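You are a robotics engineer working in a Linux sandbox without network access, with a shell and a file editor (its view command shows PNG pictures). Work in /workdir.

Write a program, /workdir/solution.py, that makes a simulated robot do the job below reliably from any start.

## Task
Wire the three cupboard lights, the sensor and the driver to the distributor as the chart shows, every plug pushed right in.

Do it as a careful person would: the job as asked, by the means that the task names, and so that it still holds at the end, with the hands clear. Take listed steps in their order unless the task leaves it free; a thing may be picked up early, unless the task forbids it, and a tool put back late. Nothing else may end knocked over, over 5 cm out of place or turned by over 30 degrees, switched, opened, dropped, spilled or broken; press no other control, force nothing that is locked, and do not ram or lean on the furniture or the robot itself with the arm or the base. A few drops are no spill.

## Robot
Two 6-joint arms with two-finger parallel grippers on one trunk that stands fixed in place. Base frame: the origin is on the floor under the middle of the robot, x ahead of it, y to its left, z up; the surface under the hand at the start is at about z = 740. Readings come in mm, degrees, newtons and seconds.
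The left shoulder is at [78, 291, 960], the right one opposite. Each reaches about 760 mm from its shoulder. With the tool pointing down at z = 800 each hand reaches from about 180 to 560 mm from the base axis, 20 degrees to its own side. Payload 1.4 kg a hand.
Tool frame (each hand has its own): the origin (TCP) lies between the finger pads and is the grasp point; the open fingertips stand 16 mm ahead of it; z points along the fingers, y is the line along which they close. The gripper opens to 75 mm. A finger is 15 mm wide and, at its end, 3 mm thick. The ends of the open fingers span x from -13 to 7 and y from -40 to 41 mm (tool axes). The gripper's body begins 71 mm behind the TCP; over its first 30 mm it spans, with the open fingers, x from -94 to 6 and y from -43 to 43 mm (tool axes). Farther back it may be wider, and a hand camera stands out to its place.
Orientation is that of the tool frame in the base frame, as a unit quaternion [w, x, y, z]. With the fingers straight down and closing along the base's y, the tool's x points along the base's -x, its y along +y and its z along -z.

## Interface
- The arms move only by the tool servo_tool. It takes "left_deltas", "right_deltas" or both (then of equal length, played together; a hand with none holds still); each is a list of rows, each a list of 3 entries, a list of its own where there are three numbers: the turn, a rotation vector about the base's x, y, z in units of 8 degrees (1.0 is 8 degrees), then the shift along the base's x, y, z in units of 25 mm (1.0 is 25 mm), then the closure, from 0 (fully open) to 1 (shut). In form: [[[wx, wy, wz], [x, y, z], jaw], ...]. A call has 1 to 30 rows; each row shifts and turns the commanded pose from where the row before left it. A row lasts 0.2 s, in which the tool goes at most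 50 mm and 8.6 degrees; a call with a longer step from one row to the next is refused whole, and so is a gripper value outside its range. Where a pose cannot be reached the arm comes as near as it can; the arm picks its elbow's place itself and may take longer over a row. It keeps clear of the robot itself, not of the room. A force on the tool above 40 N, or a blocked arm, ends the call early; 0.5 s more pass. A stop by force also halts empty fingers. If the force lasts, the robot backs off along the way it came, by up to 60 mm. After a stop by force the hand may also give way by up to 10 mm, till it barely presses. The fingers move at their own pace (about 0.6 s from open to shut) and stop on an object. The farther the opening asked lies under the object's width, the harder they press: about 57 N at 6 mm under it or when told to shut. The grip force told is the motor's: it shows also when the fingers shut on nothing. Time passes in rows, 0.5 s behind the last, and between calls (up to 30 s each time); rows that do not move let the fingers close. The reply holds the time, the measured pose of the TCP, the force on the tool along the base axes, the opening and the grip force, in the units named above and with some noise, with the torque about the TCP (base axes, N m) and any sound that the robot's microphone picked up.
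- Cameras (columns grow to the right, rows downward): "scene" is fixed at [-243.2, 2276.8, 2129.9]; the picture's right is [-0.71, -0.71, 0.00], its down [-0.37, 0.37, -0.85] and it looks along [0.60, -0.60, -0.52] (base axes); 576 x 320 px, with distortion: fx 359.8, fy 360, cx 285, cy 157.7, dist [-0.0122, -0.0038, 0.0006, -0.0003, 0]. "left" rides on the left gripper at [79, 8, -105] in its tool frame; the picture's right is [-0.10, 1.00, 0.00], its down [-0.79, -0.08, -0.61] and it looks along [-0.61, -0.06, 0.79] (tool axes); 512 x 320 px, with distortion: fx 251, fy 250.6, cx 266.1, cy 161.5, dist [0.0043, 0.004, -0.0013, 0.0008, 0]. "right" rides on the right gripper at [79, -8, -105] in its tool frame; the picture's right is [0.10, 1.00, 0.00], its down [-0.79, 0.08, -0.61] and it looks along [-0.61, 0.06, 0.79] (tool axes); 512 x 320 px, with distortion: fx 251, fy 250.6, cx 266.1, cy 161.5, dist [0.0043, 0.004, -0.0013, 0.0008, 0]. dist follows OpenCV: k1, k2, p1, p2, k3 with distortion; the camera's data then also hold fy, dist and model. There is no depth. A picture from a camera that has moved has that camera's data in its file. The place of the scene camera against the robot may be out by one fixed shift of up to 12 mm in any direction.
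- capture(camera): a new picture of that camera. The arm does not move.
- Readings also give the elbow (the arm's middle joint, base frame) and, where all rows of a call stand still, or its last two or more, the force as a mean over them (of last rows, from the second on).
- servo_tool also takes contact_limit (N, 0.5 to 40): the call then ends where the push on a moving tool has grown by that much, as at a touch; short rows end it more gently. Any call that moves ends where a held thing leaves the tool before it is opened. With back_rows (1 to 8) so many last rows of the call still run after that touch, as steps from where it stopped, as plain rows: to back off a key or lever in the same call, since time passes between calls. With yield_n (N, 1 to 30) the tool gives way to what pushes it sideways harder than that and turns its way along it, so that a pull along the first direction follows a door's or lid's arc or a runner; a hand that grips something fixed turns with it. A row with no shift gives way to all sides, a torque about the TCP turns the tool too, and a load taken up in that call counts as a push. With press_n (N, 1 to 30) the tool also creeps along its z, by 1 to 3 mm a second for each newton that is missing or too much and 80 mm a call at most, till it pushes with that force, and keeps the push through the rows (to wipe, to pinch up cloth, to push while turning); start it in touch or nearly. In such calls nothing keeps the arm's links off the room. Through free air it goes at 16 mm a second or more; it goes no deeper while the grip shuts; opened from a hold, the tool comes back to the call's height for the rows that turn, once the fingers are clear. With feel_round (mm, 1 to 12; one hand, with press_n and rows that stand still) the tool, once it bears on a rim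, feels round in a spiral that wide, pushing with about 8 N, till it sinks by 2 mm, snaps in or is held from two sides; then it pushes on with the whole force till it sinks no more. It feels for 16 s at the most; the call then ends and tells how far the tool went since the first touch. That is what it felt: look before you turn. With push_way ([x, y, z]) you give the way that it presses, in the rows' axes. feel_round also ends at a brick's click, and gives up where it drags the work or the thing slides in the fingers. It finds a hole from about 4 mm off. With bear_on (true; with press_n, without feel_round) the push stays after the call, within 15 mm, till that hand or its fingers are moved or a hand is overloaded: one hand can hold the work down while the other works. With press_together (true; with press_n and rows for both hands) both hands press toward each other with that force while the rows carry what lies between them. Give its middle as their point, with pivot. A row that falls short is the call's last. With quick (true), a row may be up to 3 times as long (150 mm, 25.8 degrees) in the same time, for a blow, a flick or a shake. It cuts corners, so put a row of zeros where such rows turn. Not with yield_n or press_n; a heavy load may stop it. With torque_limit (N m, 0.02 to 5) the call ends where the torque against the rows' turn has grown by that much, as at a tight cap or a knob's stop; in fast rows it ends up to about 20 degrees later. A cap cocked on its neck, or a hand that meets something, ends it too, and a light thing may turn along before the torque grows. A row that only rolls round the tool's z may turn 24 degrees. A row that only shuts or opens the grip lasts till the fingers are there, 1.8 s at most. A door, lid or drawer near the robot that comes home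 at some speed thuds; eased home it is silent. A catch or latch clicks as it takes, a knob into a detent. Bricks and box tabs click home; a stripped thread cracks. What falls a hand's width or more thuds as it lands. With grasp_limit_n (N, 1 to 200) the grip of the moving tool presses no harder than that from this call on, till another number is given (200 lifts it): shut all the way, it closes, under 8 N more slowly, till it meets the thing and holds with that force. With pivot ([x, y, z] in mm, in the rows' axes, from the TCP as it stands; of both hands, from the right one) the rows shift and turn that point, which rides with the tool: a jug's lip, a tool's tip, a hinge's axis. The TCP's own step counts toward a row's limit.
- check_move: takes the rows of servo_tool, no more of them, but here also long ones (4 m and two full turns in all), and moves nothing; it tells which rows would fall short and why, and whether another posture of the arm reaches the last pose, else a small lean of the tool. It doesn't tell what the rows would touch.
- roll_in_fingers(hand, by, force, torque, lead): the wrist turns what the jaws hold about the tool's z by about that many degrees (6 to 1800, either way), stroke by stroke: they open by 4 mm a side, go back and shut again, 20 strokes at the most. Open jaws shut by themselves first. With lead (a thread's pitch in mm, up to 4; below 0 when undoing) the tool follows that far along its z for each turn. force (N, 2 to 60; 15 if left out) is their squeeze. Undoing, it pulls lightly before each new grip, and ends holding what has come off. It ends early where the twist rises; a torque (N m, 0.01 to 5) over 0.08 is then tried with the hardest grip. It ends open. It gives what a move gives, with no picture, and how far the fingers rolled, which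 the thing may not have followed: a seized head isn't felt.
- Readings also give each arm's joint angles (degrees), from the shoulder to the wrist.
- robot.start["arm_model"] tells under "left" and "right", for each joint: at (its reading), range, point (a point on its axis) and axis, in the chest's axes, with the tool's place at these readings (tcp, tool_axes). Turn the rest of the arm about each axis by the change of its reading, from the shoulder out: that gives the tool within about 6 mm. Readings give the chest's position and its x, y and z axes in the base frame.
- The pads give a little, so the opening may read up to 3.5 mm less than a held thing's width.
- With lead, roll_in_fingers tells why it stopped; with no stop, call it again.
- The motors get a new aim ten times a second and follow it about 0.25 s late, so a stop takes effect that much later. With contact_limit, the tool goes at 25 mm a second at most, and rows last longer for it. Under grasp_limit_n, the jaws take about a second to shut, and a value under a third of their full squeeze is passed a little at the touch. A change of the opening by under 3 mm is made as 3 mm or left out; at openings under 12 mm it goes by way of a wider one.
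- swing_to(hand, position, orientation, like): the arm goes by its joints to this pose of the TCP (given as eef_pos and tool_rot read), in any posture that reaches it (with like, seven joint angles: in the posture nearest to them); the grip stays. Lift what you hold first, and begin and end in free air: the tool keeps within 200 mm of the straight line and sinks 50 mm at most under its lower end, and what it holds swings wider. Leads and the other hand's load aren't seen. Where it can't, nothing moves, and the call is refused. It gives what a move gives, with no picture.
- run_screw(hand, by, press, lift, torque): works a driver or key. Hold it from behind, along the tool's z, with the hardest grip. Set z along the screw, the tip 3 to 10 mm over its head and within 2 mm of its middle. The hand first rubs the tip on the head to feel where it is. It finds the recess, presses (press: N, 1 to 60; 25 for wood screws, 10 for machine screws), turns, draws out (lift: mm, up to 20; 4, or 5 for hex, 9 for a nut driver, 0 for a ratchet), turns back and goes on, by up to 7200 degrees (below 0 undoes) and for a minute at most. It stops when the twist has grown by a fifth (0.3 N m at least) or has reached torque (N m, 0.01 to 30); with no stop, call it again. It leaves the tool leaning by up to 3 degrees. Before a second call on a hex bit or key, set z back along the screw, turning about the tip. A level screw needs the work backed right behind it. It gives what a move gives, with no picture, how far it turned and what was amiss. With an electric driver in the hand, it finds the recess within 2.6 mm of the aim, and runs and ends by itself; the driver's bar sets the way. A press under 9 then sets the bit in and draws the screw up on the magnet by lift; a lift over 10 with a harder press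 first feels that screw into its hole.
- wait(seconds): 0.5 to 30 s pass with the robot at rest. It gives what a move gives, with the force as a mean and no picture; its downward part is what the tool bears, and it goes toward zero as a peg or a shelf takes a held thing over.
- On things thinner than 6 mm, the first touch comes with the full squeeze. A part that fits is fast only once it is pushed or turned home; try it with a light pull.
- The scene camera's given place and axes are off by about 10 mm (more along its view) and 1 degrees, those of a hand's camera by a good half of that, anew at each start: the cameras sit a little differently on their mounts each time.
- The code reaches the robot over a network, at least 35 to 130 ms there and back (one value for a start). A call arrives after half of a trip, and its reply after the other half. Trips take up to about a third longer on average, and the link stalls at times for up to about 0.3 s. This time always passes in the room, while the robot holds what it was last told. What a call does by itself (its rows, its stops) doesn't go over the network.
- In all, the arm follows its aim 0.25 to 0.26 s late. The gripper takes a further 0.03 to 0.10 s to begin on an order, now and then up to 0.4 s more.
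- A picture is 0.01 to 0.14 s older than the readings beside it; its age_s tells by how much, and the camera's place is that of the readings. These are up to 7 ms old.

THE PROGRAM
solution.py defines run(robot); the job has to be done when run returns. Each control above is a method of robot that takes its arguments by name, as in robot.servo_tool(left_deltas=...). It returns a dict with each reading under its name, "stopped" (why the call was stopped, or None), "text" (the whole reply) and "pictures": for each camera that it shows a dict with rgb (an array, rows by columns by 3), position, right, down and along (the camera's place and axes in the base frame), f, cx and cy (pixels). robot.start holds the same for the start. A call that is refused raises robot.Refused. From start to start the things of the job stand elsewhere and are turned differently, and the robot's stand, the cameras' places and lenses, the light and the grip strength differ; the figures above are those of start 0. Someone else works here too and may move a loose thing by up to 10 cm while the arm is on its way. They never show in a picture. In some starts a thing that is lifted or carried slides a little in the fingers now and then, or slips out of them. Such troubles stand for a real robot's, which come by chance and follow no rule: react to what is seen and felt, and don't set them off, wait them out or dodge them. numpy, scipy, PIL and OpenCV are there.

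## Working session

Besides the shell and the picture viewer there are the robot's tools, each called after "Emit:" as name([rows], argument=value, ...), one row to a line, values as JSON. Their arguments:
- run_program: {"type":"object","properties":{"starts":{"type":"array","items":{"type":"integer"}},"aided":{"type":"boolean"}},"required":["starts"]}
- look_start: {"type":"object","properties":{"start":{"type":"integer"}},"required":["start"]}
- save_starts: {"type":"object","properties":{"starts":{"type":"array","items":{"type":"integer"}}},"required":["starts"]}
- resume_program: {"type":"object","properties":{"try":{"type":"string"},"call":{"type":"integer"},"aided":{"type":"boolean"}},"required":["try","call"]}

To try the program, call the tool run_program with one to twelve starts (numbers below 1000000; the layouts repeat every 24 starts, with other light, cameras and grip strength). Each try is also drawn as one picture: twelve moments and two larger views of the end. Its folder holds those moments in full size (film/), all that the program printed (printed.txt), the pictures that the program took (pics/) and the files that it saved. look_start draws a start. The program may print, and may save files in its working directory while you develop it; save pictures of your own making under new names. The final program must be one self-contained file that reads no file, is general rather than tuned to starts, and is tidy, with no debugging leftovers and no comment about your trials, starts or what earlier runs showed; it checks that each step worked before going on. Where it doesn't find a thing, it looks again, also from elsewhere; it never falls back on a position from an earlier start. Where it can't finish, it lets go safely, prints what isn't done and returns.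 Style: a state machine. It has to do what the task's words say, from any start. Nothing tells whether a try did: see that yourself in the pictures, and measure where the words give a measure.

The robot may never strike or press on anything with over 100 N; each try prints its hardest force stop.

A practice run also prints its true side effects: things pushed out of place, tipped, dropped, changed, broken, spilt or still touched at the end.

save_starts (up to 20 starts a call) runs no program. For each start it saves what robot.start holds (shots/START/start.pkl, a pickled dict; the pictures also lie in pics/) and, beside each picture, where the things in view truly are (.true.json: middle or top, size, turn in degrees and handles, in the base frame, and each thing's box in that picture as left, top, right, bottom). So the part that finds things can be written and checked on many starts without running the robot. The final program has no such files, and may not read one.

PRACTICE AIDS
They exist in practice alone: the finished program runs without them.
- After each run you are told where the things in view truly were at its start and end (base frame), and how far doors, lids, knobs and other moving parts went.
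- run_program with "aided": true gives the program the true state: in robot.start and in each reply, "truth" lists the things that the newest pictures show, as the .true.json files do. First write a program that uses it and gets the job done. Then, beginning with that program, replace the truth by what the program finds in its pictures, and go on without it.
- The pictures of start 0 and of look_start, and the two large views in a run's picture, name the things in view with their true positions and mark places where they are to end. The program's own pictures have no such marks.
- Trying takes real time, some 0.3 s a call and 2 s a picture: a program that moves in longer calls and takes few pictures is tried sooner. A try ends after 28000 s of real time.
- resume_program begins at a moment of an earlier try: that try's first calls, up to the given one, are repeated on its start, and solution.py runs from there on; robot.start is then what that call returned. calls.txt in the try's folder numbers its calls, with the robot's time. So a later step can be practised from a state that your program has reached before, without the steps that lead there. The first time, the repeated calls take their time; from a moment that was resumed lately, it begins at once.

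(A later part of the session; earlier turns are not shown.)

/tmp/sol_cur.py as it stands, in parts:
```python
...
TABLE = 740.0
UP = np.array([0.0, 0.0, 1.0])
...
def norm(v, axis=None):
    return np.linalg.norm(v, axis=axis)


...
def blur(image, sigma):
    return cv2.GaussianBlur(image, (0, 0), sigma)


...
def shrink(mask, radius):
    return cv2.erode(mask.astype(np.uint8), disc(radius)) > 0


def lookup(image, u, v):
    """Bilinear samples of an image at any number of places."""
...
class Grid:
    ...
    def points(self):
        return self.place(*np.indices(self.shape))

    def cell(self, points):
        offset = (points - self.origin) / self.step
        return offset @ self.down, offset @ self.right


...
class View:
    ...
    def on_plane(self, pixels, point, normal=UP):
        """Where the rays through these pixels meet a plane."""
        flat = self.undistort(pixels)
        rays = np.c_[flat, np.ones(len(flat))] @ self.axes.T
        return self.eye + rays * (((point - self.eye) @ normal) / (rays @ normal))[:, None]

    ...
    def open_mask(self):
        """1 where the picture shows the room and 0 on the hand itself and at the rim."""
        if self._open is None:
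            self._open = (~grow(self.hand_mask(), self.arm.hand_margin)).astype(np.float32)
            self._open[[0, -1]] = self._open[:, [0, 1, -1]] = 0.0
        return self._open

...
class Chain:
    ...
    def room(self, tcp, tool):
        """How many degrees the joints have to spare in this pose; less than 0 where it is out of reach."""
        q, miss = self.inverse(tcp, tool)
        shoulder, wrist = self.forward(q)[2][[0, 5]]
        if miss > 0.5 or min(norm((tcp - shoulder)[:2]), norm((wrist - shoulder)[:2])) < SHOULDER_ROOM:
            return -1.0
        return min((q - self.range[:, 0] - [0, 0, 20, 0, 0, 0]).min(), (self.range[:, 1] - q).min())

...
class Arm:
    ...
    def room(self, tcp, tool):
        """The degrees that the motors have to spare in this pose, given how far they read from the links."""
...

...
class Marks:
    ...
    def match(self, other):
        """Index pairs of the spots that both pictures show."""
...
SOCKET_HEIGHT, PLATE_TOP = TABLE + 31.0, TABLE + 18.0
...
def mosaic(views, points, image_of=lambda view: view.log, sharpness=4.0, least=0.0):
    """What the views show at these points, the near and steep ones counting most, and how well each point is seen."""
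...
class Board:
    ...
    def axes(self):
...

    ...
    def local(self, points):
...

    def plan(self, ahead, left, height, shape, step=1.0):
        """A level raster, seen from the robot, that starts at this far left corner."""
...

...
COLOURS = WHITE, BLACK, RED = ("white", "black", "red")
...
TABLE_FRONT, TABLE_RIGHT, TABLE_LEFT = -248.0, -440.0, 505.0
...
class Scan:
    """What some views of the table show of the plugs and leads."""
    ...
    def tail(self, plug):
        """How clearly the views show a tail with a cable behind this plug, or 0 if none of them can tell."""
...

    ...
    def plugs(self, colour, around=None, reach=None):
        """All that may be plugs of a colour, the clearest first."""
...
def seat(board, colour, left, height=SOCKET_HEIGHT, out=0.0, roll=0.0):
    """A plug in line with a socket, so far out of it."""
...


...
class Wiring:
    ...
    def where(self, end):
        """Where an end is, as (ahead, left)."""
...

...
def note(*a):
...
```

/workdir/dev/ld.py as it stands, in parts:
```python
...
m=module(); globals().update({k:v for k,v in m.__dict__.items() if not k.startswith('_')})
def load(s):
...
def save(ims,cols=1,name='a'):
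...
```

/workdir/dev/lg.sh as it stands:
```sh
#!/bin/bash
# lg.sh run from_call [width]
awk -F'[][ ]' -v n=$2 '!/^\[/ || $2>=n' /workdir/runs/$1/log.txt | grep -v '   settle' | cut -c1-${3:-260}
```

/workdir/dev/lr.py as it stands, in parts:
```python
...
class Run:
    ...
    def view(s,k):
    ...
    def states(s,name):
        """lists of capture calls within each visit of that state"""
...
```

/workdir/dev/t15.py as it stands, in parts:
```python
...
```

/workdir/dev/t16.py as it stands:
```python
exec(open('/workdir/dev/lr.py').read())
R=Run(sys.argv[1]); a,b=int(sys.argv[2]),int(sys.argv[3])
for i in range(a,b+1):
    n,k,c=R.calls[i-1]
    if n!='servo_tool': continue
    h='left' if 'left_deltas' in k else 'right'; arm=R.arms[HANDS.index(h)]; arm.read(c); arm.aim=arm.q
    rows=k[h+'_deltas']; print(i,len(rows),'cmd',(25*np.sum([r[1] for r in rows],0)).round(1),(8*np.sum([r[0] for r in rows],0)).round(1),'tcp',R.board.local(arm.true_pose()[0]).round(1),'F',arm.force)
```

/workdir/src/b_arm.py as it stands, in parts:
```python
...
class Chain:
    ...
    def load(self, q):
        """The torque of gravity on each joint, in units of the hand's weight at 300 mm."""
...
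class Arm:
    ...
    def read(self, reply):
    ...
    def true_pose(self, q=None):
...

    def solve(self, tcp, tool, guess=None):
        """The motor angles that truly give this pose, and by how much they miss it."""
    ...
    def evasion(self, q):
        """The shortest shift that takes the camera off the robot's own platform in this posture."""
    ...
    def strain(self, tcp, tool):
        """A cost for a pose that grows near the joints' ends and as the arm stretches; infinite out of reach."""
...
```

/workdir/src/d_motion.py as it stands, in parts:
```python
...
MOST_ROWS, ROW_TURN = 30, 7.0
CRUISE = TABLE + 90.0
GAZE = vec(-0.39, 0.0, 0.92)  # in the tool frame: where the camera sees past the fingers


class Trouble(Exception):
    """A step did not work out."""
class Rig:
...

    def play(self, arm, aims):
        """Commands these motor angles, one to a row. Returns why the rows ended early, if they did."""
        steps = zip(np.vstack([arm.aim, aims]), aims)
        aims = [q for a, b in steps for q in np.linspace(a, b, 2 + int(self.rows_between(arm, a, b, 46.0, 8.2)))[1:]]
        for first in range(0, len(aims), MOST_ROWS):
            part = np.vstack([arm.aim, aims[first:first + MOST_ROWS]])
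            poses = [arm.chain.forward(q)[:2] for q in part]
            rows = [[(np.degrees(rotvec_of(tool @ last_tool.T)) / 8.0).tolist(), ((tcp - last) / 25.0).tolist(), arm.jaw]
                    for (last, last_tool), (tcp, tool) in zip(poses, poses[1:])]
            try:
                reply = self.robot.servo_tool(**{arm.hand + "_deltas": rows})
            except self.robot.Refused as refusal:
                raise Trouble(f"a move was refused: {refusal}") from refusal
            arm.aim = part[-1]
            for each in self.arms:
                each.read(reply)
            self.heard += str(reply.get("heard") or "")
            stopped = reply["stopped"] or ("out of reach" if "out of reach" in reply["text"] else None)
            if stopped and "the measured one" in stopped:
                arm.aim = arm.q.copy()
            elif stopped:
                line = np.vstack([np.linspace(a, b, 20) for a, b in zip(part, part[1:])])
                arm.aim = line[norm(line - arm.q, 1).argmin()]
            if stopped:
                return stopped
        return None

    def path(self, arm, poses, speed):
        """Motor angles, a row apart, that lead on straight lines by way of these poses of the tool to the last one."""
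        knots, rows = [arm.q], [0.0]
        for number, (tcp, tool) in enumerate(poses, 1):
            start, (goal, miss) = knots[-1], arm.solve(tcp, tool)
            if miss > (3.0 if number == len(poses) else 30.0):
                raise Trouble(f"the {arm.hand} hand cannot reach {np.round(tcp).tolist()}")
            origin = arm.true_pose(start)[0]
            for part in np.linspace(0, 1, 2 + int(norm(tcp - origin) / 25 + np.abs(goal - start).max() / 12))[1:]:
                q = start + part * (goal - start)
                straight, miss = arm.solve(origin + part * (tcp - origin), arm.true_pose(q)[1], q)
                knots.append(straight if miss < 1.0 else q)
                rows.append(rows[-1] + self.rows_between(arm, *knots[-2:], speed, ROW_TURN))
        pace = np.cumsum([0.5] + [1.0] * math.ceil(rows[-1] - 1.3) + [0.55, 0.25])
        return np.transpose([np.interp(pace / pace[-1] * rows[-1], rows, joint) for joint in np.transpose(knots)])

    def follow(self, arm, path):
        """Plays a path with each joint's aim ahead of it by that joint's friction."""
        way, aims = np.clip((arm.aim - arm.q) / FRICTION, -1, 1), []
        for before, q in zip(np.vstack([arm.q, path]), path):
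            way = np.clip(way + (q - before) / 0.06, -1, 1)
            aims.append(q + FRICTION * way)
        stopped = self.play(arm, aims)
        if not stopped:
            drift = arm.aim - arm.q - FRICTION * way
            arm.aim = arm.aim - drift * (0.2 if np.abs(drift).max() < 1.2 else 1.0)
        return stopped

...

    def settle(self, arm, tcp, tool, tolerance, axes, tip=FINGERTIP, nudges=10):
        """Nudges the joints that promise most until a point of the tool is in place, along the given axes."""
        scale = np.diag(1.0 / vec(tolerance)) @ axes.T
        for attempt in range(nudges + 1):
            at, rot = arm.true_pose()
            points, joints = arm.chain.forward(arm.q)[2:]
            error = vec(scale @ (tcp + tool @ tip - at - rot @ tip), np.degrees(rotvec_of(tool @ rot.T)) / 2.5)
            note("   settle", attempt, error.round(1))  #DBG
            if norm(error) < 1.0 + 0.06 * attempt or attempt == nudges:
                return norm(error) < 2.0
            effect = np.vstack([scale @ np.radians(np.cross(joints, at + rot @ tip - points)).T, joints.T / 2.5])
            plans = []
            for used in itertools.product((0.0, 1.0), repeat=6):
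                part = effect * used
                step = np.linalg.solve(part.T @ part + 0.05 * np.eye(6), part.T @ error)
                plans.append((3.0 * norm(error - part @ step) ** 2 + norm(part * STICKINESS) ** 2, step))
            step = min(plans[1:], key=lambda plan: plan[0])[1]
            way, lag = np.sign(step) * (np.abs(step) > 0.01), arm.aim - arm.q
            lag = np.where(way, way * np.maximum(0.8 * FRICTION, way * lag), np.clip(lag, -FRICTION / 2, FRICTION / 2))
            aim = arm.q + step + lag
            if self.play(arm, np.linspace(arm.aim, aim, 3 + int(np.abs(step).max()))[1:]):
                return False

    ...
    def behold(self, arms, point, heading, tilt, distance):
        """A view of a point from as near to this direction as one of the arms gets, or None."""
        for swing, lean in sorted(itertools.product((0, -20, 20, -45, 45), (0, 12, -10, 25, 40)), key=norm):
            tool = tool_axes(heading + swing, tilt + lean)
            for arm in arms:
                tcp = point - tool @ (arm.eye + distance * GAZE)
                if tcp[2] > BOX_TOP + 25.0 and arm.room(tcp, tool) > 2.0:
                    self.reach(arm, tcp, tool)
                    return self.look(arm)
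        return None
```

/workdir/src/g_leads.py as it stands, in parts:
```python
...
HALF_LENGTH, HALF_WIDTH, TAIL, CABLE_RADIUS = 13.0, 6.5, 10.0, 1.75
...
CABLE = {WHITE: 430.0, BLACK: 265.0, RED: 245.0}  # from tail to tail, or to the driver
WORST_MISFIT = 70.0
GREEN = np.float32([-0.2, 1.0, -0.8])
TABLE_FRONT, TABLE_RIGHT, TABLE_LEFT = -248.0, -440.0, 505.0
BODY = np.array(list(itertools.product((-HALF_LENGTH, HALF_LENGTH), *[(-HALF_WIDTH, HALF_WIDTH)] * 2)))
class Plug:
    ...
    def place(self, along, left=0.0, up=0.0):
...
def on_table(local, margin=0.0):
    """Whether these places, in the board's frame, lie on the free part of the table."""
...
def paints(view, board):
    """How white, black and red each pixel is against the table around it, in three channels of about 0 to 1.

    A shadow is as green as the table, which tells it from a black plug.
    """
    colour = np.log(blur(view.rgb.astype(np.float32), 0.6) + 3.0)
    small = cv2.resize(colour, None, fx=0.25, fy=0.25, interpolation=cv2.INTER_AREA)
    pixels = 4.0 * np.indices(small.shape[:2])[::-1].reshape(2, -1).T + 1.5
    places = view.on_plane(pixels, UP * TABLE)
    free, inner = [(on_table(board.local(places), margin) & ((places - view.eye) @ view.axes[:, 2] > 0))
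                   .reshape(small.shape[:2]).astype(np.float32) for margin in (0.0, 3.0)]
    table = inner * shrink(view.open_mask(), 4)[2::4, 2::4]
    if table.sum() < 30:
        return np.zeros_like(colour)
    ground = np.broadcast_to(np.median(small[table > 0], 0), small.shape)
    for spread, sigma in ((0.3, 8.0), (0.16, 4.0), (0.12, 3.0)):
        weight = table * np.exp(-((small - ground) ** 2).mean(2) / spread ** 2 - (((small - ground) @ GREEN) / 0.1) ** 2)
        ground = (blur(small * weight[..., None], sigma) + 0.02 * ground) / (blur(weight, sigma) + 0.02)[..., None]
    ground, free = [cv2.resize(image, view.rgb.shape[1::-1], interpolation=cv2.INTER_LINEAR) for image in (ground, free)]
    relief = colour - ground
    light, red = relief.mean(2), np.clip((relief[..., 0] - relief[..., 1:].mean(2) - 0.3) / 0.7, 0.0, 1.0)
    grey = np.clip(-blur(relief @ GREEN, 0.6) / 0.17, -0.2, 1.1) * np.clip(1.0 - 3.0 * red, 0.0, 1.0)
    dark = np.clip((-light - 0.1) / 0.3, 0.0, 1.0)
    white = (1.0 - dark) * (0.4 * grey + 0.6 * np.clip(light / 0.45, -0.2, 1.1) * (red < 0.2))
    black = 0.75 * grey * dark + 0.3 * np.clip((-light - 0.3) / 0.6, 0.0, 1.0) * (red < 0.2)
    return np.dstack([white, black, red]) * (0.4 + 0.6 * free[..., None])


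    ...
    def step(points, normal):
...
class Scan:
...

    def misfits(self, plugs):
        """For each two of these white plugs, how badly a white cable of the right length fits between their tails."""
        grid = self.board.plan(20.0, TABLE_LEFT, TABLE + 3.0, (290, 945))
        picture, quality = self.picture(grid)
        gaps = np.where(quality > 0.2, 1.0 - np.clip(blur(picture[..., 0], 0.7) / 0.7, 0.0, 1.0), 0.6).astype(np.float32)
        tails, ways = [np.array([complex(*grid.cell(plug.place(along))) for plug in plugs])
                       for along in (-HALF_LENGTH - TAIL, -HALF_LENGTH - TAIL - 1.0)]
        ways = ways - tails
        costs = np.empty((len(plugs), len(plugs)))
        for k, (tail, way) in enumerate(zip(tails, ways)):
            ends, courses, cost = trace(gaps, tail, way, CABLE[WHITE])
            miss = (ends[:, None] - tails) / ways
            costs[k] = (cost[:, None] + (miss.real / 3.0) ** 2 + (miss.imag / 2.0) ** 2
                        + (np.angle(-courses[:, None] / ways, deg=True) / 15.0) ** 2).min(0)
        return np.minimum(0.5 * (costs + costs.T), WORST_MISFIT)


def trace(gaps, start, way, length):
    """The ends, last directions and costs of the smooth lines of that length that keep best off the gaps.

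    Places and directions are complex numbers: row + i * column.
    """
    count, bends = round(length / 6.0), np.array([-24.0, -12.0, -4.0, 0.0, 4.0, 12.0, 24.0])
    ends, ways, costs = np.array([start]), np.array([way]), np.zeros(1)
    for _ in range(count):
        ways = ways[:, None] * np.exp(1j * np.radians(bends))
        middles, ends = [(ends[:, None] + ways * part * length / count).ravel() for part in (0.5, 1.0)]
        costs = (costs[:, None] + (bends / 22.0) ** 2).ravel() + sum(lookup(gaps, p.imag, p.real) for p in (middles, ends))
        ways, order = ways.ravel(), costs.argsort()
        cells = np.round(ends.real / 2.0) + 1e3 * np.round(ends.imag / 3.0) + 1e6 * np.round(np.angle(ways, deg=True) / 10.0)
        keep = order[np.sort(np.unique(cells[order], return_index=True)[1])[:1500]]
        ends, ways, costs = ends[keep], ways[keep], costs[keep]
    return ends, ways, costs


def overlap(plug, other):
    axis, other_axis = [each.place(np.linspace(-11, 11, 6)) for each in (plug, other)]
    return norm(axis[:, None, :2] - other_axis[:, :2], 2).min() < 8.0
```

```bash
cd /workdir && dev/lg.sh 017_start57 448 230 | head -40; python3 dev/t16.py 017_start57 455 472; python3 - <<'EOF'
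import pickle,glob
for f in sorted(glob.glob('/workdir/runs/0[01]*/calls.pkl')):
    try: s,c=pickle.load(open(f,'rb'))
    except Exception as e: continue
    for n,k,r in c:
        if 'contact_limit' in k and not isinstance(r,str) and r.get('stopped'): print(f,r['stopped']); break
s,c=pickle.load(open('/workdir/runs/017_start57/calls.pkl','rb'))
for i in range(456,471): print(i+1,c[i][2].get('right_finger_gap'),c[i][2].get('stopped'))
EOF
```

```text
[449 661s] inspect [(array([ 1.6 , -1.39,  0.  ]), 4.0, 1.65, 0.35)]
[449 661s] plan white [-118.  224.] 90 to -48.0 right cost 0.8 z [ 0.5   0.   -0.87]   along -7 roll 0 goal None
[449 661s] == PICK
[454 668s] down [ 2.22 -1.87  5.35] [-0.4 -1.3  2.4]
[457 672s] shut [ 2.38 -5.3  -0.37] [ 1.48 -1.18 -0.01] 11.9 [0.7 1.3 1.4]
[458 674s] == INSERT
[459 677s]   stopped: stopped in row 13 (right hand): the force on the tool passed its limit at 40 N (the readings are from after th
[459 677s] TROUBLE INSERT the right arm was stopped: stopped in row 13 (right hand): the force on the tool passed its limit at 40 N (the readings are from after the stop); the commanded pose is now the measured one
[459 677s] == RECOVER
[466 688s] == SCAN
[467 690s]   stopped: stopped in row 7 (right hand): the force on the tool passed its limit at 42 N (the readings are from after the
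[467 690s] TROUBLE SCAN the right arm was stopped: stopped in row 7 (right hand): the force on the tool passed its limit at 42 N (the readings are from after the stop); the commanded pose is now the measured one
[467 690s] == RECOVER
[467 690s] == SCAN
[468 691s]   stopped: stopped in row 5 (right hand): the force on the tool passed its limit at 45 N (the readings are from after the
[468 691s] TROUBLE SCAN the right arm was stopped: stopped in row 5 (right hand): the force on the tool passed its limit at 45 N (the readings are from after the stop); the commanded pose is now the measured one
[468 691s] == RECOVER
[468 691s] == SCAN
[469 693s]   stopped: stopped in row 5 (right hand): the force on the tool passed its limit at 46 N (the readings are from after the
[469 693s] TROUBLE SCAN the right arm was stopped: stopped in row 5 (right hand): the force on the tool passed its limit at 46 N (the readings are from after the stop); the commanded pose is now the measured one
[469 693s] == RECOVER
[469 693s] == FINISH
[470 694s]   stopped: stopped in row 4 (right hand): the force on the tool passed its limit at 47 N (the readings are from after the
[470 694s] TROUBLE FINISH the right arm was stopped: stopped in row 4 (right hand): the force on the tool passed its limit at 47 N (the readings are from after the stop); the commanded pose is now the measured one
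[470 694s] cpu 43.863188458
455 3 cmd [-0.8 -1.   0.6] [ 0.3  0.2 -0. ] tcp [-117.1  212.7  765.7] F [1.4 0.5 2.1]
456 2 cmd [-1.6 -2.9 -4.1] [-0.4  0.2  0.2] tcp [-116.5  213.5  762. ] F [3.5 4.9 3.1]
457 3 cmd [0. 0. 0.] [0. 0. 0.] tcp [-114.3  212.8  760.9] F [0.7 1.3 1.4]
458 6 cmd [ 12.  -10.3  38. ] [ 2.9 -2.1  0.2] tcp [-112.4  194.6  778.3] F [ 3.8  4.9 -0.9]
459 16 cmd [  26.  -271.4   24.5] [ -5.5  -1.9 -90.2] tcp [-84.9 124.6 844.4] F [-1.1  1.8 -3.5]
460 3 cmd [-0. -0.  0.] [ 0. -0. -0.] tcp [-86.1 122.3 840.5] F [-1.4  2.4 -2.7]
461 7 cmd [-22.9 -33.4 -62. ] [-19.7   2.4  -1.2] tcp [-102.1   86.4  783.1] F [-0.2 -0.4  2.3]
462 8 cmd [ 17.7  19.6 -21.4] [2.1 1.2 1.2] tcp [-86.5  98.7 764.6] F [-2.1 -0.4  4.3]
463 3 cmd [0. 0. 0.] [0. 0. 0.] tcp [-87.3  97.5 759.3] F [ 0.2 -0.1  1. ]
464 5 cmd [ 0.5  6.7 33.9] [ 0.6 -0.9  0.4] tcp [-88.9  97.3 774.5] F [ 0.2 -0.7 -1.5]
465 3 cmd [0. 0. 0.] [0. 0. 0.] tcp [-88.8  97.5 774.6] F [-0.3 -0.3 -1.7]
466 5 cmd [ 3.2 -4.1 23.7] [-0.1  0.  -0.6] tcp [-86.7  96.3 798. ] F [ 0.3  0.  -1.9]
467 12 cmd [  19.  -331.7   44. ] [-10.7  27.9 -25.3] tcp [-71.2 102.1 842.7] F [ 0.1  4.7 -3.5]
468 12 cmd [  -8.6 -369.2    6.6] [-24.   30.1 -37.9] tcp [-69.5 100.4 844.4] F [-0.8  5.3 -5.3]
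469 12 cmd [ -15.8 -379.2    5.4] [-27.4  33.  -39.5] tcp [-74.5 101.1 844.5] F [-2.6  5.  -4.7]
470 17 cmd [-182.  -506.7  155.6] [-20.6  36.5 -61.1] tcp [-87.6 104.  847.4] F [ 0.3  6.6 -6.1]
457 11.9 None
458 11.9 None
459 11.9 stopped in row 13 (right hand): the force on the tool passed its limit at 40 N (the readings are from after the stop); the commanded pose is now the measured one
460 11.9 None
461 11.9 None
462 11.9 None
463 21.8 None
464 21.8 None
465 21.8 None
466 21.8 None
467 0.9 stopped in row 7 (right hand): the force on the tool passed its limit at 42 N (the readings are from after the stop); the commanded pose is now the measured one
468 0.9 stopped in row 5 (right hand): the force on the tool passed its limit at 45 N (the readings are from after the stop); the commanded pose is now the measured one
469 0.9 stopped in row 5 (right hand): the force on the tool passed its limit at 46 N (the readings are from after the stop); the commanded pose is now the measured one
470 0.6 stopped in row 4 (right hand): the force on the tool passed its limit at 47 N (the readings are from after the stop); the commanded pose is now the measured oneTraceback (most recent call last):
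  File "/workdir/dev/t16.py", line 4, in <module>
    n,k,c=R.calls[i-1]
          ~~~~~~~^^^^^
IndexError: list index out of range
Traceback (most recent call last):
  File "<stdin>", line 8, in <module>
IndexError: list index out of range
```

```bash
cd /workdir && python3 - <<'EOF'
p='src/d_motion.py'; s=open(p).read()
s=s.replace('''CRUISE = TABLE + 90.0
''','''CRUISE = TABLE + 90.0
SNAG = 14.0  # N
''')
s=s.replace("def play(self, arm, aims):","def play(self, arm, aims, **limits):")
s=s.replace('''self.robot.servo_tool(**{arm.hand + "_deltas": rows})''','''self.robot.servo_tool(**{arm.hand + "_deltas": rows}, **limits)''')
s=s.replace("def follow(self, arm, path):","def follow(self, arm, path, **limits):")
s=s.replace("stopped = self.play(arm, aims)\n","stopped = self.play(arm, aims, **limits)\n")
s=s.replace('''                straight, miss = arm.solve(origin + part * (tcp - origin), arm.true_pose(q)[1], q)
                knots.append(straight if miss < 1.0 else q)
''','''                at, rot = origin + part * (tcp - origin), arm.true_pose(q)[1]
                straight, miss = arm.solve(at, rot, q)
                if part < 1.0 and arm.evasion(straight).any():
                    straight, miss = arm.solve(at + arm.evasion(straight), rot, q)
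                knots.append(straight if miss < 1.0 else q)
''')
s=s.replace('''    def settle(self''','''    def tow(self, arm, *poses, speed):
        """Goes through these poses among the leads, and back the way it came if one of them holds the hand."""
        path, done, halts = self.path(arm, poses, speed), 0, 0
        while self.follow(arm, path[done:], contact_limit=SNAG):
            reached = norm(path - arm.q, 1).argmin()
            done, halts = reached, halts + 1 if reached <= done + 1 else 1
            note("   halt", done, len(path), arm.force)  #DBG
            if halts > 1:
                self.follow(arm, path[done::-1])
                raise Trouble(f"a lead holds the {arm.hand} hand back")

    def settle(self''')
s=s.replace("arm.room(tcp, tool) > 2.0","arm.strain(tcp, tool) < math.inf")
open(p,'w').write(s)

p='src/g_leads.py'; s=open(p).read()
old=s[s.index("    places = view.on_plane(pixels, UP * TABLE)"):s.index("    if table.sum() < 30:")]
new='''
    def free(height, margin):
        places = view.on_plane(pixels, UP * (TABLE + height))
        inside = on_table(board.local(places), margin) & ((places - view.eye) @ view.axes[:, 2] > 0)
        return inside.reshape(small.shape[:2]).astype(np.float32)

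    table = free(0.0, 3.0) * shrink(view.open_mask(), 4)[2::4, 2::4]
'''
s=s.replace(old,new)
s=s.replace('''    ground, free = [cv2.resize(image, view.rgb.shape[1::-1], interpolation=cv2.INTER_LINEAR) for image in (ground, free)]
''','''    low, high = free(0.0, 0.0), free(2 * HALF_WIDTH + 1.0, 0.0)
    ground, trust = [cv2.resize(image, view.rgb.shape[1::-1], interpolation=cv2.INTER_LINEAR)
                     for image in (ground, np.dstack([np.maximum(low, high), low, np.maximum(low, high)]))]
''')
s=s.replace("(0.4 + 0.6 * free[..., None])","(0.4 + 0.6 * trust)")
open(p,'w').write(s)
EOF
python3 dev/t15.py 017_start56:0:-10,244 017_start58:0:-9,-46 017_start55:0:-14,294
```

```text
017_start56:0:-10,244 [([-12.0, 245.0], 86, 1.26, 1.06)]
017_start58:0:-9,-46 [([-12.0, -45.0], -86, 1.36, 1.26)]
017_start55:0:-14,294 [([-16.0, 295.0], 83, 0.82, 0.74)]
```

View /workdir/view/b.png

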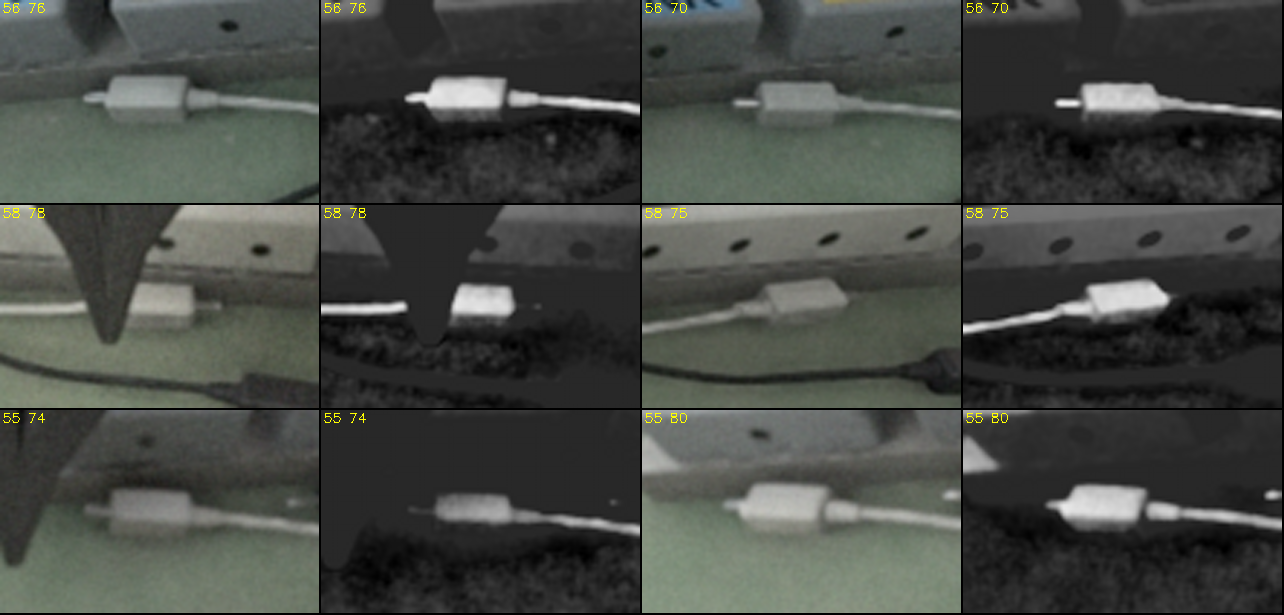

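```bash
cd /workdir && cat > dev/t18.py <<'EOF'
"""fits of the Nth and N+1th candidate in each scan"""
exec(open('/workdir/dev/lr.py').read())
for n in sys.argv[1:]:
    R=Run(n); need={}
    for l in R.log:
        mm=re.match(r'\[(\d+) \d+s\] scan (\w+) (\d)',l)
        if mm: need[int(mm[1]),mm[2]]=int(mm[3])
    for g in R.states('SCAN')[::3]:
        if (g[-1],WHITE) not in need: continue
        S=Scan([R.view(k) for k in g],R.board); line=f'{n[-2:]} {g[-1]:4d}'
        for c in COLOURS:
            N=need[g[-1],c]; P=S.plugs(c); f=[p.fit for p in P]+[0]*9
            w=lambda i: f'{f[i]:.2f}'+(f'@{R.board.local(P[i].centre)[:2].round().astype(int).tolist()}t{S.tail(P[i]):.1f}' if i<len(P) and .5<f[i]<1. else '')
            line+=f' | {c[0]}{N} '+(w(N-1) if N else '-')+' / '+w(N)
        print(line,flush=True)
EOF
time python3 dev/t18.py 017_start48 017_start49 017_start51 017_start52 017_start53 017_start54 017_start55 017_start56 017_start57 017_start58 017_start60 017_start61
```

```text
48   84 | w6 1.60 / 0.28 | b2 1.09 / 0.29 | r1 2.01 / 0.00
48  167 | w6 1.57 / 0.14 | b2 0.99@[-18, -9]t0.5 / 0.28 | r1 2.21 / 0.00
49   88 | w6 1.47 / 0.09 | b2 1.36 / 0.00 | r1 1.93 / 0.15
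49  198 | w5 1.65 / 0.56@[-13, 292]t-0.5 | b2 1.21 / 0.00 | r1 1.95 / 0.17
49  336 | w2 1.68 / 0.61@[-14, -10]t-0.0 | b2 1.09 / 0.00 | r1 1.96 / 0.17
49  435 | w1 1.86 / 0.60@[-110, 20]t0.1 | b2 0.58@[-86, 35]t-0.3 / 0.00 | r1 1.54 / 0.00
49  506 | w1 1.99 / 0.70@[-13, -13]t-0.2 | b2 0.61@[-88, 36]t-0.4 / 0.00 | r1 1.78 / 0.00
51   84 | w6 1.82 / 0.28 | b2 0.76@[-14, -30]t0.1 / 0.24 | r1 1.81 / 0.18
51  179 | w6 1.62 / 0.00 | b2 0.63@[-12, -31]t0.0 / 0.29 | r1 2.10 / 0.00
52   84 | w6 1.07 / 0.14 | b2 1.32 / 0.00 | r1 1.49 / 0.18
52  182 | w6 0.57@[-144, -36]t-0.5 / 0.48 | b2 0.00 / 0.00 | r1 1.99 / 0.00
52  260 | w6 1.11 / 0.36 | b2 1.27 / 0.00 | r1 2.32 / 0.00
52  339 | w5 1.59 / 0.58@[-12, 291]t-0.4 | b2 1.06 / 0.00 | r1 2.36 / 0.00
52  451 | w3 1.60 / 0.55@[-13, 59]t-0.2 | b2 1.11 / 0.00 | r1 2.03 / 0.00
52  585 | w0 - / 0.74@[-10, -241]t-0.2 | b2 1.02 / 0.13 | r1 1.86 / 0.30
53   84 | w6 1.64 / 0.00 | b2 1.19 / 0.00 | r1 1.89 / 0.00
53  198 | w5 1.56 / 0.60@[-18, -13]t-0.3 | b2 1.17 / 0.00 | r1 1.92 / 0.17
53  313 | w3 1.73 / 0.65@[-8, -11]t0.1 | b2 1.23 / 0.00 | r1 1.91 / 0.17
53  416 | w2 1.71 / 0.56@[-9, 290]t-0.4 | b2 1.20 / 0.00 | r1 1.55 / 0.19
53  514 | w1 2.06 / 0.73@[0, -438]t-0.0 | b2 1.33 / 0.00 | r1 1.56 / 0.00
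53  607 | w0 - / 0.71@[-13, -218]t0.1 | b2 1.43 / 0.00 | r1 1.50 / 0.18
54   92 | w6 1.82 / 0.00 | b2 0.77@[-16, 155]t-0.4 / 0.00 | r1 1.87 / 0.19
54  187 | w6 1.68 / 0.21 | b2 1.33 / 0.23 | r1 1.95 / 0.21
54  322 | w3 1.90 / 0.50@[-13, 40]t-0.1 | b2 1.41 / 0.00 | r1 1.99 / 0.00
54  427 | w2 1.99 / 0.57@[-15, 220]t-0.4 | b2 1.31 / 0.00 | r1 1.98 / 0.23
54  552 | w0 - / 0.71@[-15, -49]t-0.2 | b2 1.29 / 0.00 | r1 1.75 / 0.00
54  725 | w0 - / 0.75@[-15, -46]t-0.2 | b1 1.61 / 0.31 | r1 1.51 / 0.00
55   89 | w6 0.81@[-16, 295]t0.2 / 0.23 | b2 0.73@[-15, -83]t-0.3 / 0.30 | r1 1.64 / 0.19
55  184 | w6 1.03 / 0.17 | b2 1.13 / 0.00 | r1 1.78 / 0.00
55  289 | w5 1.24 / 0.60@[-13, -34]t-0.2 | b2 1.16 / 0.00 | r1 1.85 / 0.00
56   85 | w6 1.26 / 0.00 | b2 1.15 / 0.00 | r1 1.68 / 0.16
56  192 | w5 1.30 / 0.57@[-14, -31]t-0.2 | b2 1.29 / 0.15 | r1 1.65 / 0.16
56  328 | w2 1.10 / 0.52@[-16, -31]t-0.2 | b2 1.26 / 0.00 | r1 1.61 / 0.00
56  394 | w2 0.96@[-12, 245]t0.0 / 0.64@[-13, 59]t-0.2 | b2 1.27 / 0.00 | r1 1.89 / 0.00
56  445 | w2 1.03 / 0.52@[-10, 314]t-0.1 | b2 1.22 / 0.00 | r1 2.00 / 0.00
57   92 | w6 1.42 / 0.46 | b2 0.91@[-32, -34]t0.3 / 0.00 | r1 1.29 / 0.19
57  220 | w5 1.38 / 0.55@[-17, 290]t-0.2 | b2 1.26 / 0.00 | r1 1.30 / 0.20
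57  353 | w2 1.51 / 0.61@[-13, -32]t-0.2 | b2 1.07 / 0.00 | r1 1.31 / 0.20
57  445 | w2 1.35 / 0.68@[-9, 60]t-0.1 | b2 1.17 / 0.16 | r1 1.72 / 0.00
58   84 | w6 1.36 / 0.21 | b2 0.82@[-14, 214]t-0.1 / 0.19 | r1 1.83 / 0.19
58  189 | w5 1.21 / 0.44 | b2 1.27 / 0.00 | r1 1.82 / 0.00
58  240 | w5 0.99@[-12, -56]t0.4 / 0.56@[-14, 291]t-0.4 | b2 1.29 / 0.00 | r1 1.90 / 0.00
60   88 | w6 1.70 / 0.34 | b2 1.02 / 0.16 | r1 2.26 / 0.19
60  199 | w5 1.63 / 0.55@[-10, -33]t-0.3 | b2 1.18 / 0.00 | r1 2.19 / 0.19
60  337 | w2 1.69 / 0.66@[-15, 291]t-0.5 | b2 1.12 / 0.00 | r1 2.25 / 0.19
60  467 | w1 1.78 / 0.66@[-14, 196]t-0.4 | b2 0.00 / 0.00 | r1 1.35 / 0.00
60  540 | w1 0.76@[-15, 195]t-0.5 / 0.64@[-7, 216]t0.1 | b2 0.00 / 0.00 | r1 1.31 / 0.00
61   88 | w6 1.34 / 0.00 | b2 1.19 / 0.16 | r1 1.84 / 0.17
61  194 | w6 1.13 / 0.00 | b2 1.22 / 0.00 | r1 1.99 / 0.24
61  301 | w5 1.27 / 0.00 | b2 1.25 / 0.13 | r1 2.11 / 0.24
61  420 | w4 1.77 / 0.55@[-9, -10]t-0.2 | b2 0.98@[-75, 147]t0.6 / 0.00 | r1 1.44 / 0.37
61  557 | w1 1.90 / 0.61@[-10, -10]t-0.2 | b2 1.02 / 0.00 | r1 1.59 / 0.34
real	1m0.690s
user	1m0.227s
sys	0m1.072s
```

```bash
cd /workdir && cat > dev/t19.py <<'EOF'
"""t19.py RUN:scanindex ... : colour mosaics of scans"""
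exec(open('/workdir/dev/lr.py').read())
out=[]
for a in sys.argv[1:]:
    n,i,*h=a.split(':'); R=Run(n); g=R.states('SCAN')[int(i)]; vs=[R.view(k) for k in g]
    grid=R.board.plan(30.0,TABLE_LEFT-20,TABLE+(float(h[0]) if h else 3.0),(200,600),1.45)
    im,q=mosaic(vs,grid.points(),sharpness=10.); im=(np.exp(im)-10).clip(0,255); im=(255*(im/np.percentile(im,99.5)).clip(0,1)**.8).astype('u1').copy()
    cv2.putText(im,f'{n[-2:]} #{i} {g[-1]}',(2,12),0,.45,(255,255,0)); out.append(im)
save(out,2,'b')
EOF
python3 dev/t19.py 017_start49:3 017_start49:5 017_start53:3 017_start53:5 017_start56:3 017_start56:5 017_start60:3 017_start60:5
```

```text
(no output)
```

View /workdir/view/b.png

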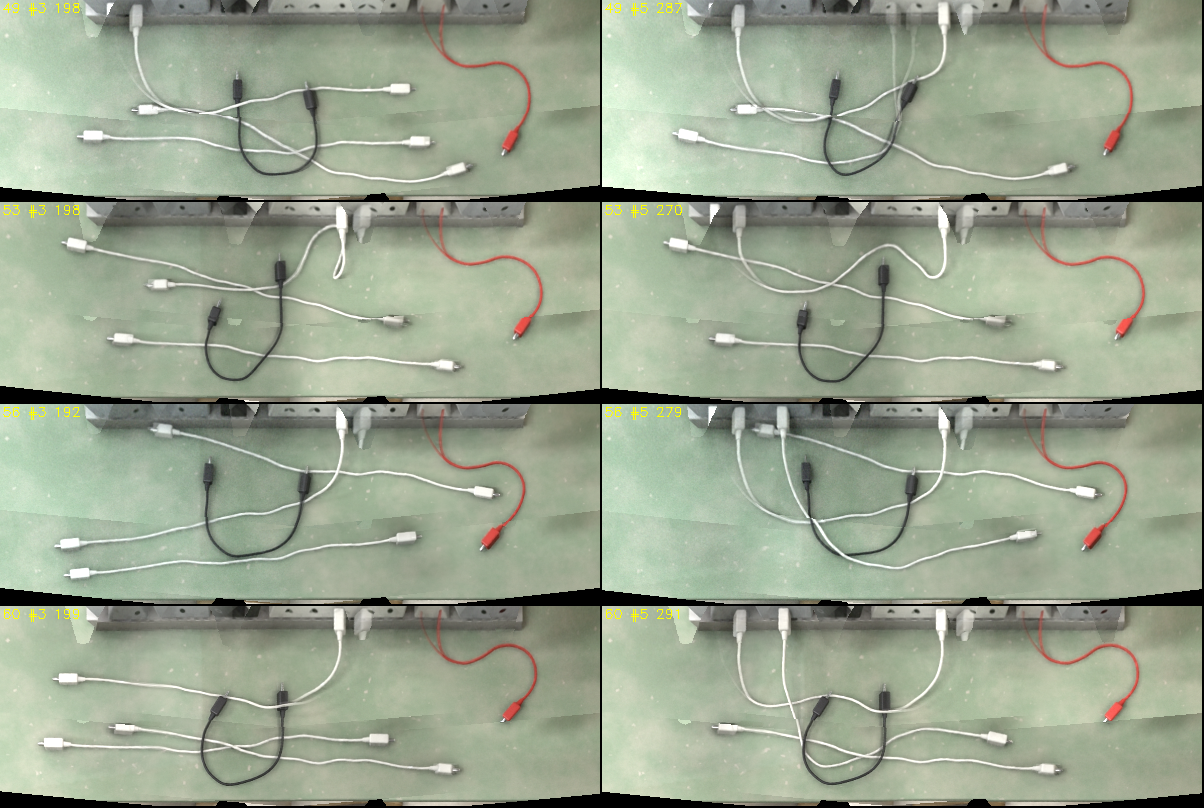

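```bash
cd /workdir && python3 - <<'EOF'
p='src/g_leads.py'; s=open(p).read()
a=s.index('    def misfits(self, plugs):'); b=s.index('def overlap(plug, other):')
s=s[:a]+'''    def misfits(self, plugs):
        """For each two of these white plugs, how badly a white cable of the right length fits between their tails."""
        gaps = {}
        for height in set(ARCH):
            grid = self.board.plan(20.0, TABLE_LEFT, TABLE + height, (290, 945))
            picture, quality = self.picture(grid)
            gaps[height] = np.float32(np.where(quality > 0.2, 1.0 - np.clip(blur(picture[..., 0], 0.7) / 0.7, 0, 1), 0.6))
        tails, ways = [np.array([complex(*grid.cell(plug.place(along))) for plug in plugs])
                       for along in (-HALF_LENGTH - TAIL, -HALF_LENGTH - TAIL - 1.0)]
        ways, raised = ways - tails, np.array([plug.centre[2] > PLATE_TOP for plug in plugs])
        costs = np.empty((len(plugs), len(plugs)))
        for k, (tail, way) in enumerate(zip(tails, ways)):
            heights = ARCH if raised[k] else ARCH[-1:] * len(ARCH)
            ends, courses, cost = trace([gaps[height] for height in heights], tail, way, CABLE[WHITE])
            miss = (ends[:, None] - tails) / ways
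            costs[k] = (cost[:, None] + (miss.real / (5.0 if raised[k] else 3.0)) ** 2 + (miss.imag / 2.0) ** 2
                        + (np.angle(-courses[:, None] / ways, deg=True) / 15.0) ** 2).min(0)
        costs = np.where(raised, costs.T, costs)
        return np.minimum(0.5 * (costs + costs.T), WORST_MISFIT)


def trace(gaps, start, way, length):
    """The ends, last directions and costs of the smooth lines of that length that keep best off the gaps.

    There is a map of the gaps for each step. Places and directions are complex numbers: row + i * column.
    """
    bends = np.array([-24.0, -12.0, -4.0, 0.0, 4.0, 12.0, 24.0])
    ends, ways, costs = np.array([start]), np.array([way]), np.zeros(1)
    for image in gaps:
        ways = ways[:, None] * np.exp(1j * np.radians(bends))
        middles, ends = [(ends[:, None] + ways * part * length / len(gaps)).ravel() for part in (0.5, 1.0)]
        costs = (costs[:, None] + (bends / 22.0) ** 2).ravel() + sum(lookup(image, p.imag, p.real) for p in (middles, ends))
        ways, order = ways.ravel(), costs.argsort()
        cells = np.round(ends.real / 2.0) + 1e3 * np.round(ends.imag / 3.0) + 1e6 * np.round(np.angle(ways, deg=True) / 10.0)
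        keep = order[np.sort(np.unique(cells[order], return_index=True)[1])[:1500]]
        ends, ways, costs = ends[keep], ways[keep], costs[keep]
    return ends, ways, costs


'''+s[b:]
s=s.replace("WORST_MISFIT = 70.0\n","WORST_MISFIT = 70.0\nARCH = (28.0,) * 4 + (20.0,) * 4 + (11.0,) * 4 + (3.0,) * 60  # a seated white cable's height along its length\n")
open(p,'w').write(s)
EOF
cat > dev/t20.py <<'EOF'
"""misfits from seated plugs: t20.py RUN:scan:socket,socket"""
exec(open('/workdir/dev/lr.py').read())
for a in sys.argv[1:]:
    n,i,so=a.split(':'); R=Run(n); S=Scan([R.view(k) for k in R.states('SCAN')[int(i)]],R.board)
    P=[p for p in S.plugs(WHITE) if p.fit>.8]; so=[float(x) for x in so.split(',')]
    print(a,[R.board.local(p.centre)[:2].round().astype(int).tolist() for p in P])
    for arch in ((28.,)*4+(20.,)*4+(11.,)*4+(3.,)*60,(28.,)*3+(20.,)*3+(11.,)*3+(3.,)*63,(28.,)*6+(20.,)*4+(11.,)*4+(3.,)*58,(24.,)*7+(11.,)*4+(3.,)*61):
        m.ARCH=arch; t=time.time(); M=S.misfits(P+[seat(R.board,WHITE,s) for s in so]); print('   ',M[len(P):,:len(P)].round().astype(int).tolist(),round(time.time()-t,1))
EOF
python3 dev/t20.py 017_start49:3:297 017_start49:5:48 017_start53:3:-16 017_start53:5:48 017_start56:3:-16 017_start56:5:213 017_start60:3:-16 017_start60:5:213 017_start54:5:297 017_start57:3:297 017_start57:5:213
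```

```text
017_start49:3:297 [[-216, -179], [-171, 352], [-101, -92], [-179, -120], [-129, 275]]
    [[70, 70, 26, 70, 70]] 1.3
    [[70, 70, 28, 70, 70]] 1.3
    [[70, 70, 22, 70, 70]] 1.4
    [[70, 70, 27, 70, 70]] 1.2
017_start49:5:48 [[-216, -178], [-170, 361], [-129, 279]]
    [[30, 70, 70]] 1.2
    [[40, 70, 70]] 1.2
    [[28, 32, 70]] 1.1
    [[30, 70, 70]] 0.9
017_start53:3:-16 [[-36, 374], [-91, 253], [-171, 309], [-208, -161], [-143, -84]]
    [[28, 70, 70, 70, 70]] 1.3
    [[27, 70, 70, 70, 70]] 1.3
    [[25, 70, 70, 70, 70]] 1.3
    [[27, 70, 70, 70, 70]] 1.2
017_start53:5:48 [[-36, 374], [-208, -161], [-171, 309], [-143, -84]]
    [[70, 70, 70, 70]] 1.4
    [[70, 70, 70, 70]] 1.3
    [[70, 70, 70, 70]] 1.2
    [[70, 70, 70, 70]] 1.0
017_start56:3:-16 [[-217, 370], [-100, -217], [-166, -101], [-176, 384], [-13, 246]]
    [[50, 70, 70, 19, 70]] 1.3
    [[55, 70, 70, 19, 70]] 1.3
    [[56, 70, 70, 16, 70]] 1.4
    [[59, 70, 70, 20, 70]] 1.1
017_start56:5:213 [[-99, -216], [-163, -127], [-13, 247]]
    [[70, 14, 70]] 1.1
    [[70, 15, 70]] 1.1
    [[70, 13, 70]] 1.3
    [[70, 15, 70]] 0.9
017_start60:3:-16 [[-78, 386], [-166, -64], [-172, 406], [-207, -159], [-149, 306]]
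    [[33, 70, 70, 70, 70]] 1.4
    [[34, 70, 70, 70, 70]] 1.4
    [[32, 70, 70, 70, 70]] 1.3
    [[35, 70, 70, 70, 70]] 1.2
017_start60:5:213 [[-165, -86], [-208, -161], [-149, 305]]
    [[27, 70, 70]] 1.3
    [[27, 70, 70]] 1.1
    [[27, 63, 70]] 1.1
    [[29, 70, 70]] 0.9
017_start54:5:297 [[-128, -184], [-210, 283], [-38, 355], [-176, -97]]
    [[70, 70, 70, 34]] 1.2
    [[70, 70, 70, 34]] 1.3
    [[70, 70, 70, 30]] 1.3
    [[70, 70, 70, 33]] 1.2
017_start57:3:297 [[-211, -237], [-124, -55], [-189, 387], [-111, 224], [-144, -80]]
    [[70, 23, 70, 70, 30]] 1.4
    [[70, 27, 70, 70, 30]] 1.3
    [[70, 25, 70, 70, 31]] 1.3
    [[70, 25, 70, 70, 30]] 1.1
017_start57:5:213 [[-210, -237], [-118, 225], [-145, -99]]
    [[70, 70, 23]] 1.2
    [[70, 70, 24]] 1.1
    [[70, 70, 21]] 1.1
    [[70, 70, 24]] 0.9
```

```bash
cd /workdir && cp old/src017/g_leads.py /tmp/g_old.py && python3 - <<'EOF'
old=open('/tmp/g_old.py').read(); p='/workdir/src/g_leads.py'; s=open(p).read()
a=s.index('    def misfits(self, plugs):'); b=s.index('def overlap(plug, other):')
s=s[:a]+old[old.index('    def misfits(self, plugs):'):old.index('def overlap(plug, other):')]+s[b:]
s=s.replace("ARCH = (28.0,) * 4 + (20.0,) * 4 + (11.0,) * 4 + (3.0,) * 60  # a seated white cable's height along its length\n","")
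open(p,'w').write(s)
EOF
grep -l -i "drag" dev/exp*.py; cat dev/exp8.py; grep -i -E "drag|press" runs/014_start0/log.txt | cut -c1-220
```

```text
dev/exp7.py
def run(robot):
    rig = Rig(robot); out = []
    for arm in rig.arms:
        at, rot = arm.chain.forward(arm.q)[:2]
        for y in (-100, 50, 170, 300, 420):
            for heading, tilt in ((0, 30), (40, 30), (-40, 30), (0, 10), (0, 42), (70, 30), (-70, 30)):
                for z in (755, 785, 815):
                    tool = tool_axes(heading * arm.side, tilt)
                    p = vec(400, y * arm.side, z)
                    w = np.degrees(rotvec_of(tool @ rot.T)) / 8
                    rows = [[w.tolist(), ((p - at + 100 * UP) / 25).tolist(), 0.7], [[0, 0, 0], [0, 0, -4], 0.7]] + [[[0, 0, 0], [-7 / 25, 0, 0], 0.7]] * 28
                    r = robot.check_move(**{arm.hand + "_deltas": rows})
                    out.append((arm.hand, y * arm.side, heading * arm.side, tilt, z, r["text"]))
        break
    import pickle; pickle.dump(out, open("cm.pkl", "wb")); print(out[0][-1][:600]); print(out[40][-1][:600])
[102 160s] press tip [-12.5 -14.5 755.9] F [ 0.2 -1.8  3.8] gap 0.0 lag [ 0.1  1.3  0.6 -1.   0.3  0.2]
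[104 164s] dragged tip [-56.5 -10.  744.5] F [ 4.2 -3.2 -1. ] gap 0.0 lag [ 0.3 -0.9  0.1  0.1 -0.1  0.5]
```

```bash
cd /workdir && grep -n -i -B12 -A12 "'press'\|\"press\"" dev/exp7.py | cut -c1-220
```

```text
3-    _survey(robot)
4-    rig, board, V = D['rig'], D['board'], D['V']; arm = rig.arms[0]
5-    def say(tag):
6-        at, rot = arm.true_pose(); note(tag, 'tip', board.local(at + rot @ [0.5, 0, 16]).round(1), 'F', arm.force, 'gap', arm.gap, 'lag', (arm.aim - arm.q).round(1))
7-    scan = Scan([v for v in V if v.tag == 'lead'], board)
8-    right, left = sorted(scan.plugs(BLACK)[:2], key=lambda p: p.centre[1]); note(right, board.local(right.centre), left, board.local(left.centre))
9-    out = -board.axes[:, 0]
10-    def go(tip, tool, speed, off=(0.5, 0, 16)): rig.follow(arm, rig.path(arm, [(tip - tool @ off, tool)], speed))
11-    # press and drag
12-    tool = tool_axes(board.heading - 90, 0, 15); arm.jaw = 1.0
13-    go(right.centre + 110 * UP, tool, 35); go(right.centre + 40 * UP, tool, 20); rig.look(arm)
14-    go(right.centre + 11 * UP, tool, 8); rig.settle(arm, right.centre + 11 * UP - tool @ [0.5, 0, 16], tool, (1, 2, 2), board.axes); say('over')
15:    go(right.centre + 2 * UP, tool, 3); say('press'); rig.look(arm)
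16-    go(right.centre + 2 * UP + 45 * out, tool, 4); say('dragged'); rig.look(arm)
17-    go(right.centre + 50 * UP + 45 * out, tool, 12); rig.look(arm)
18-    # wedge
19-    tool = tool_axes(board.heading + 90, 0, -14); arm.jaw = 1 - 22 / 75; l = board.local(left.centre)[1]; off = (0.5, -13.5, 16)
20-    go(right.centre + 120 * UP + 45 * out, arm.true_pose()[1], 30)
21-    go(board.place(-8, l, 860), tool, 35, off); go(board.place(-8, l, 780), tool, 20, off); rig.look(arm)
22-    go(board.place(-7, l, 755.5), tool, 6, off); rig.settle(arm, board.place(-7, l, 755.5) - tool @ off, tool, (1, 2, 1), board.axes); say('beside')
23-    go(board.place(-1, l, 755.5), tool, 2, off); say('touch'); rig.look(arm)
24-    go(board.place(-3, l, 746), tool, 2, off); say('down'); rig.look(arm)
25-    rig.grip(arm, 0); say('shut'); rig.look(arm)
26-    go(board.place(-20, l, 765), tool, 5, off); say('lift'); rig.look(arm)
27-    tool = tool_axes(board.heading + 70, 0, 0)
```

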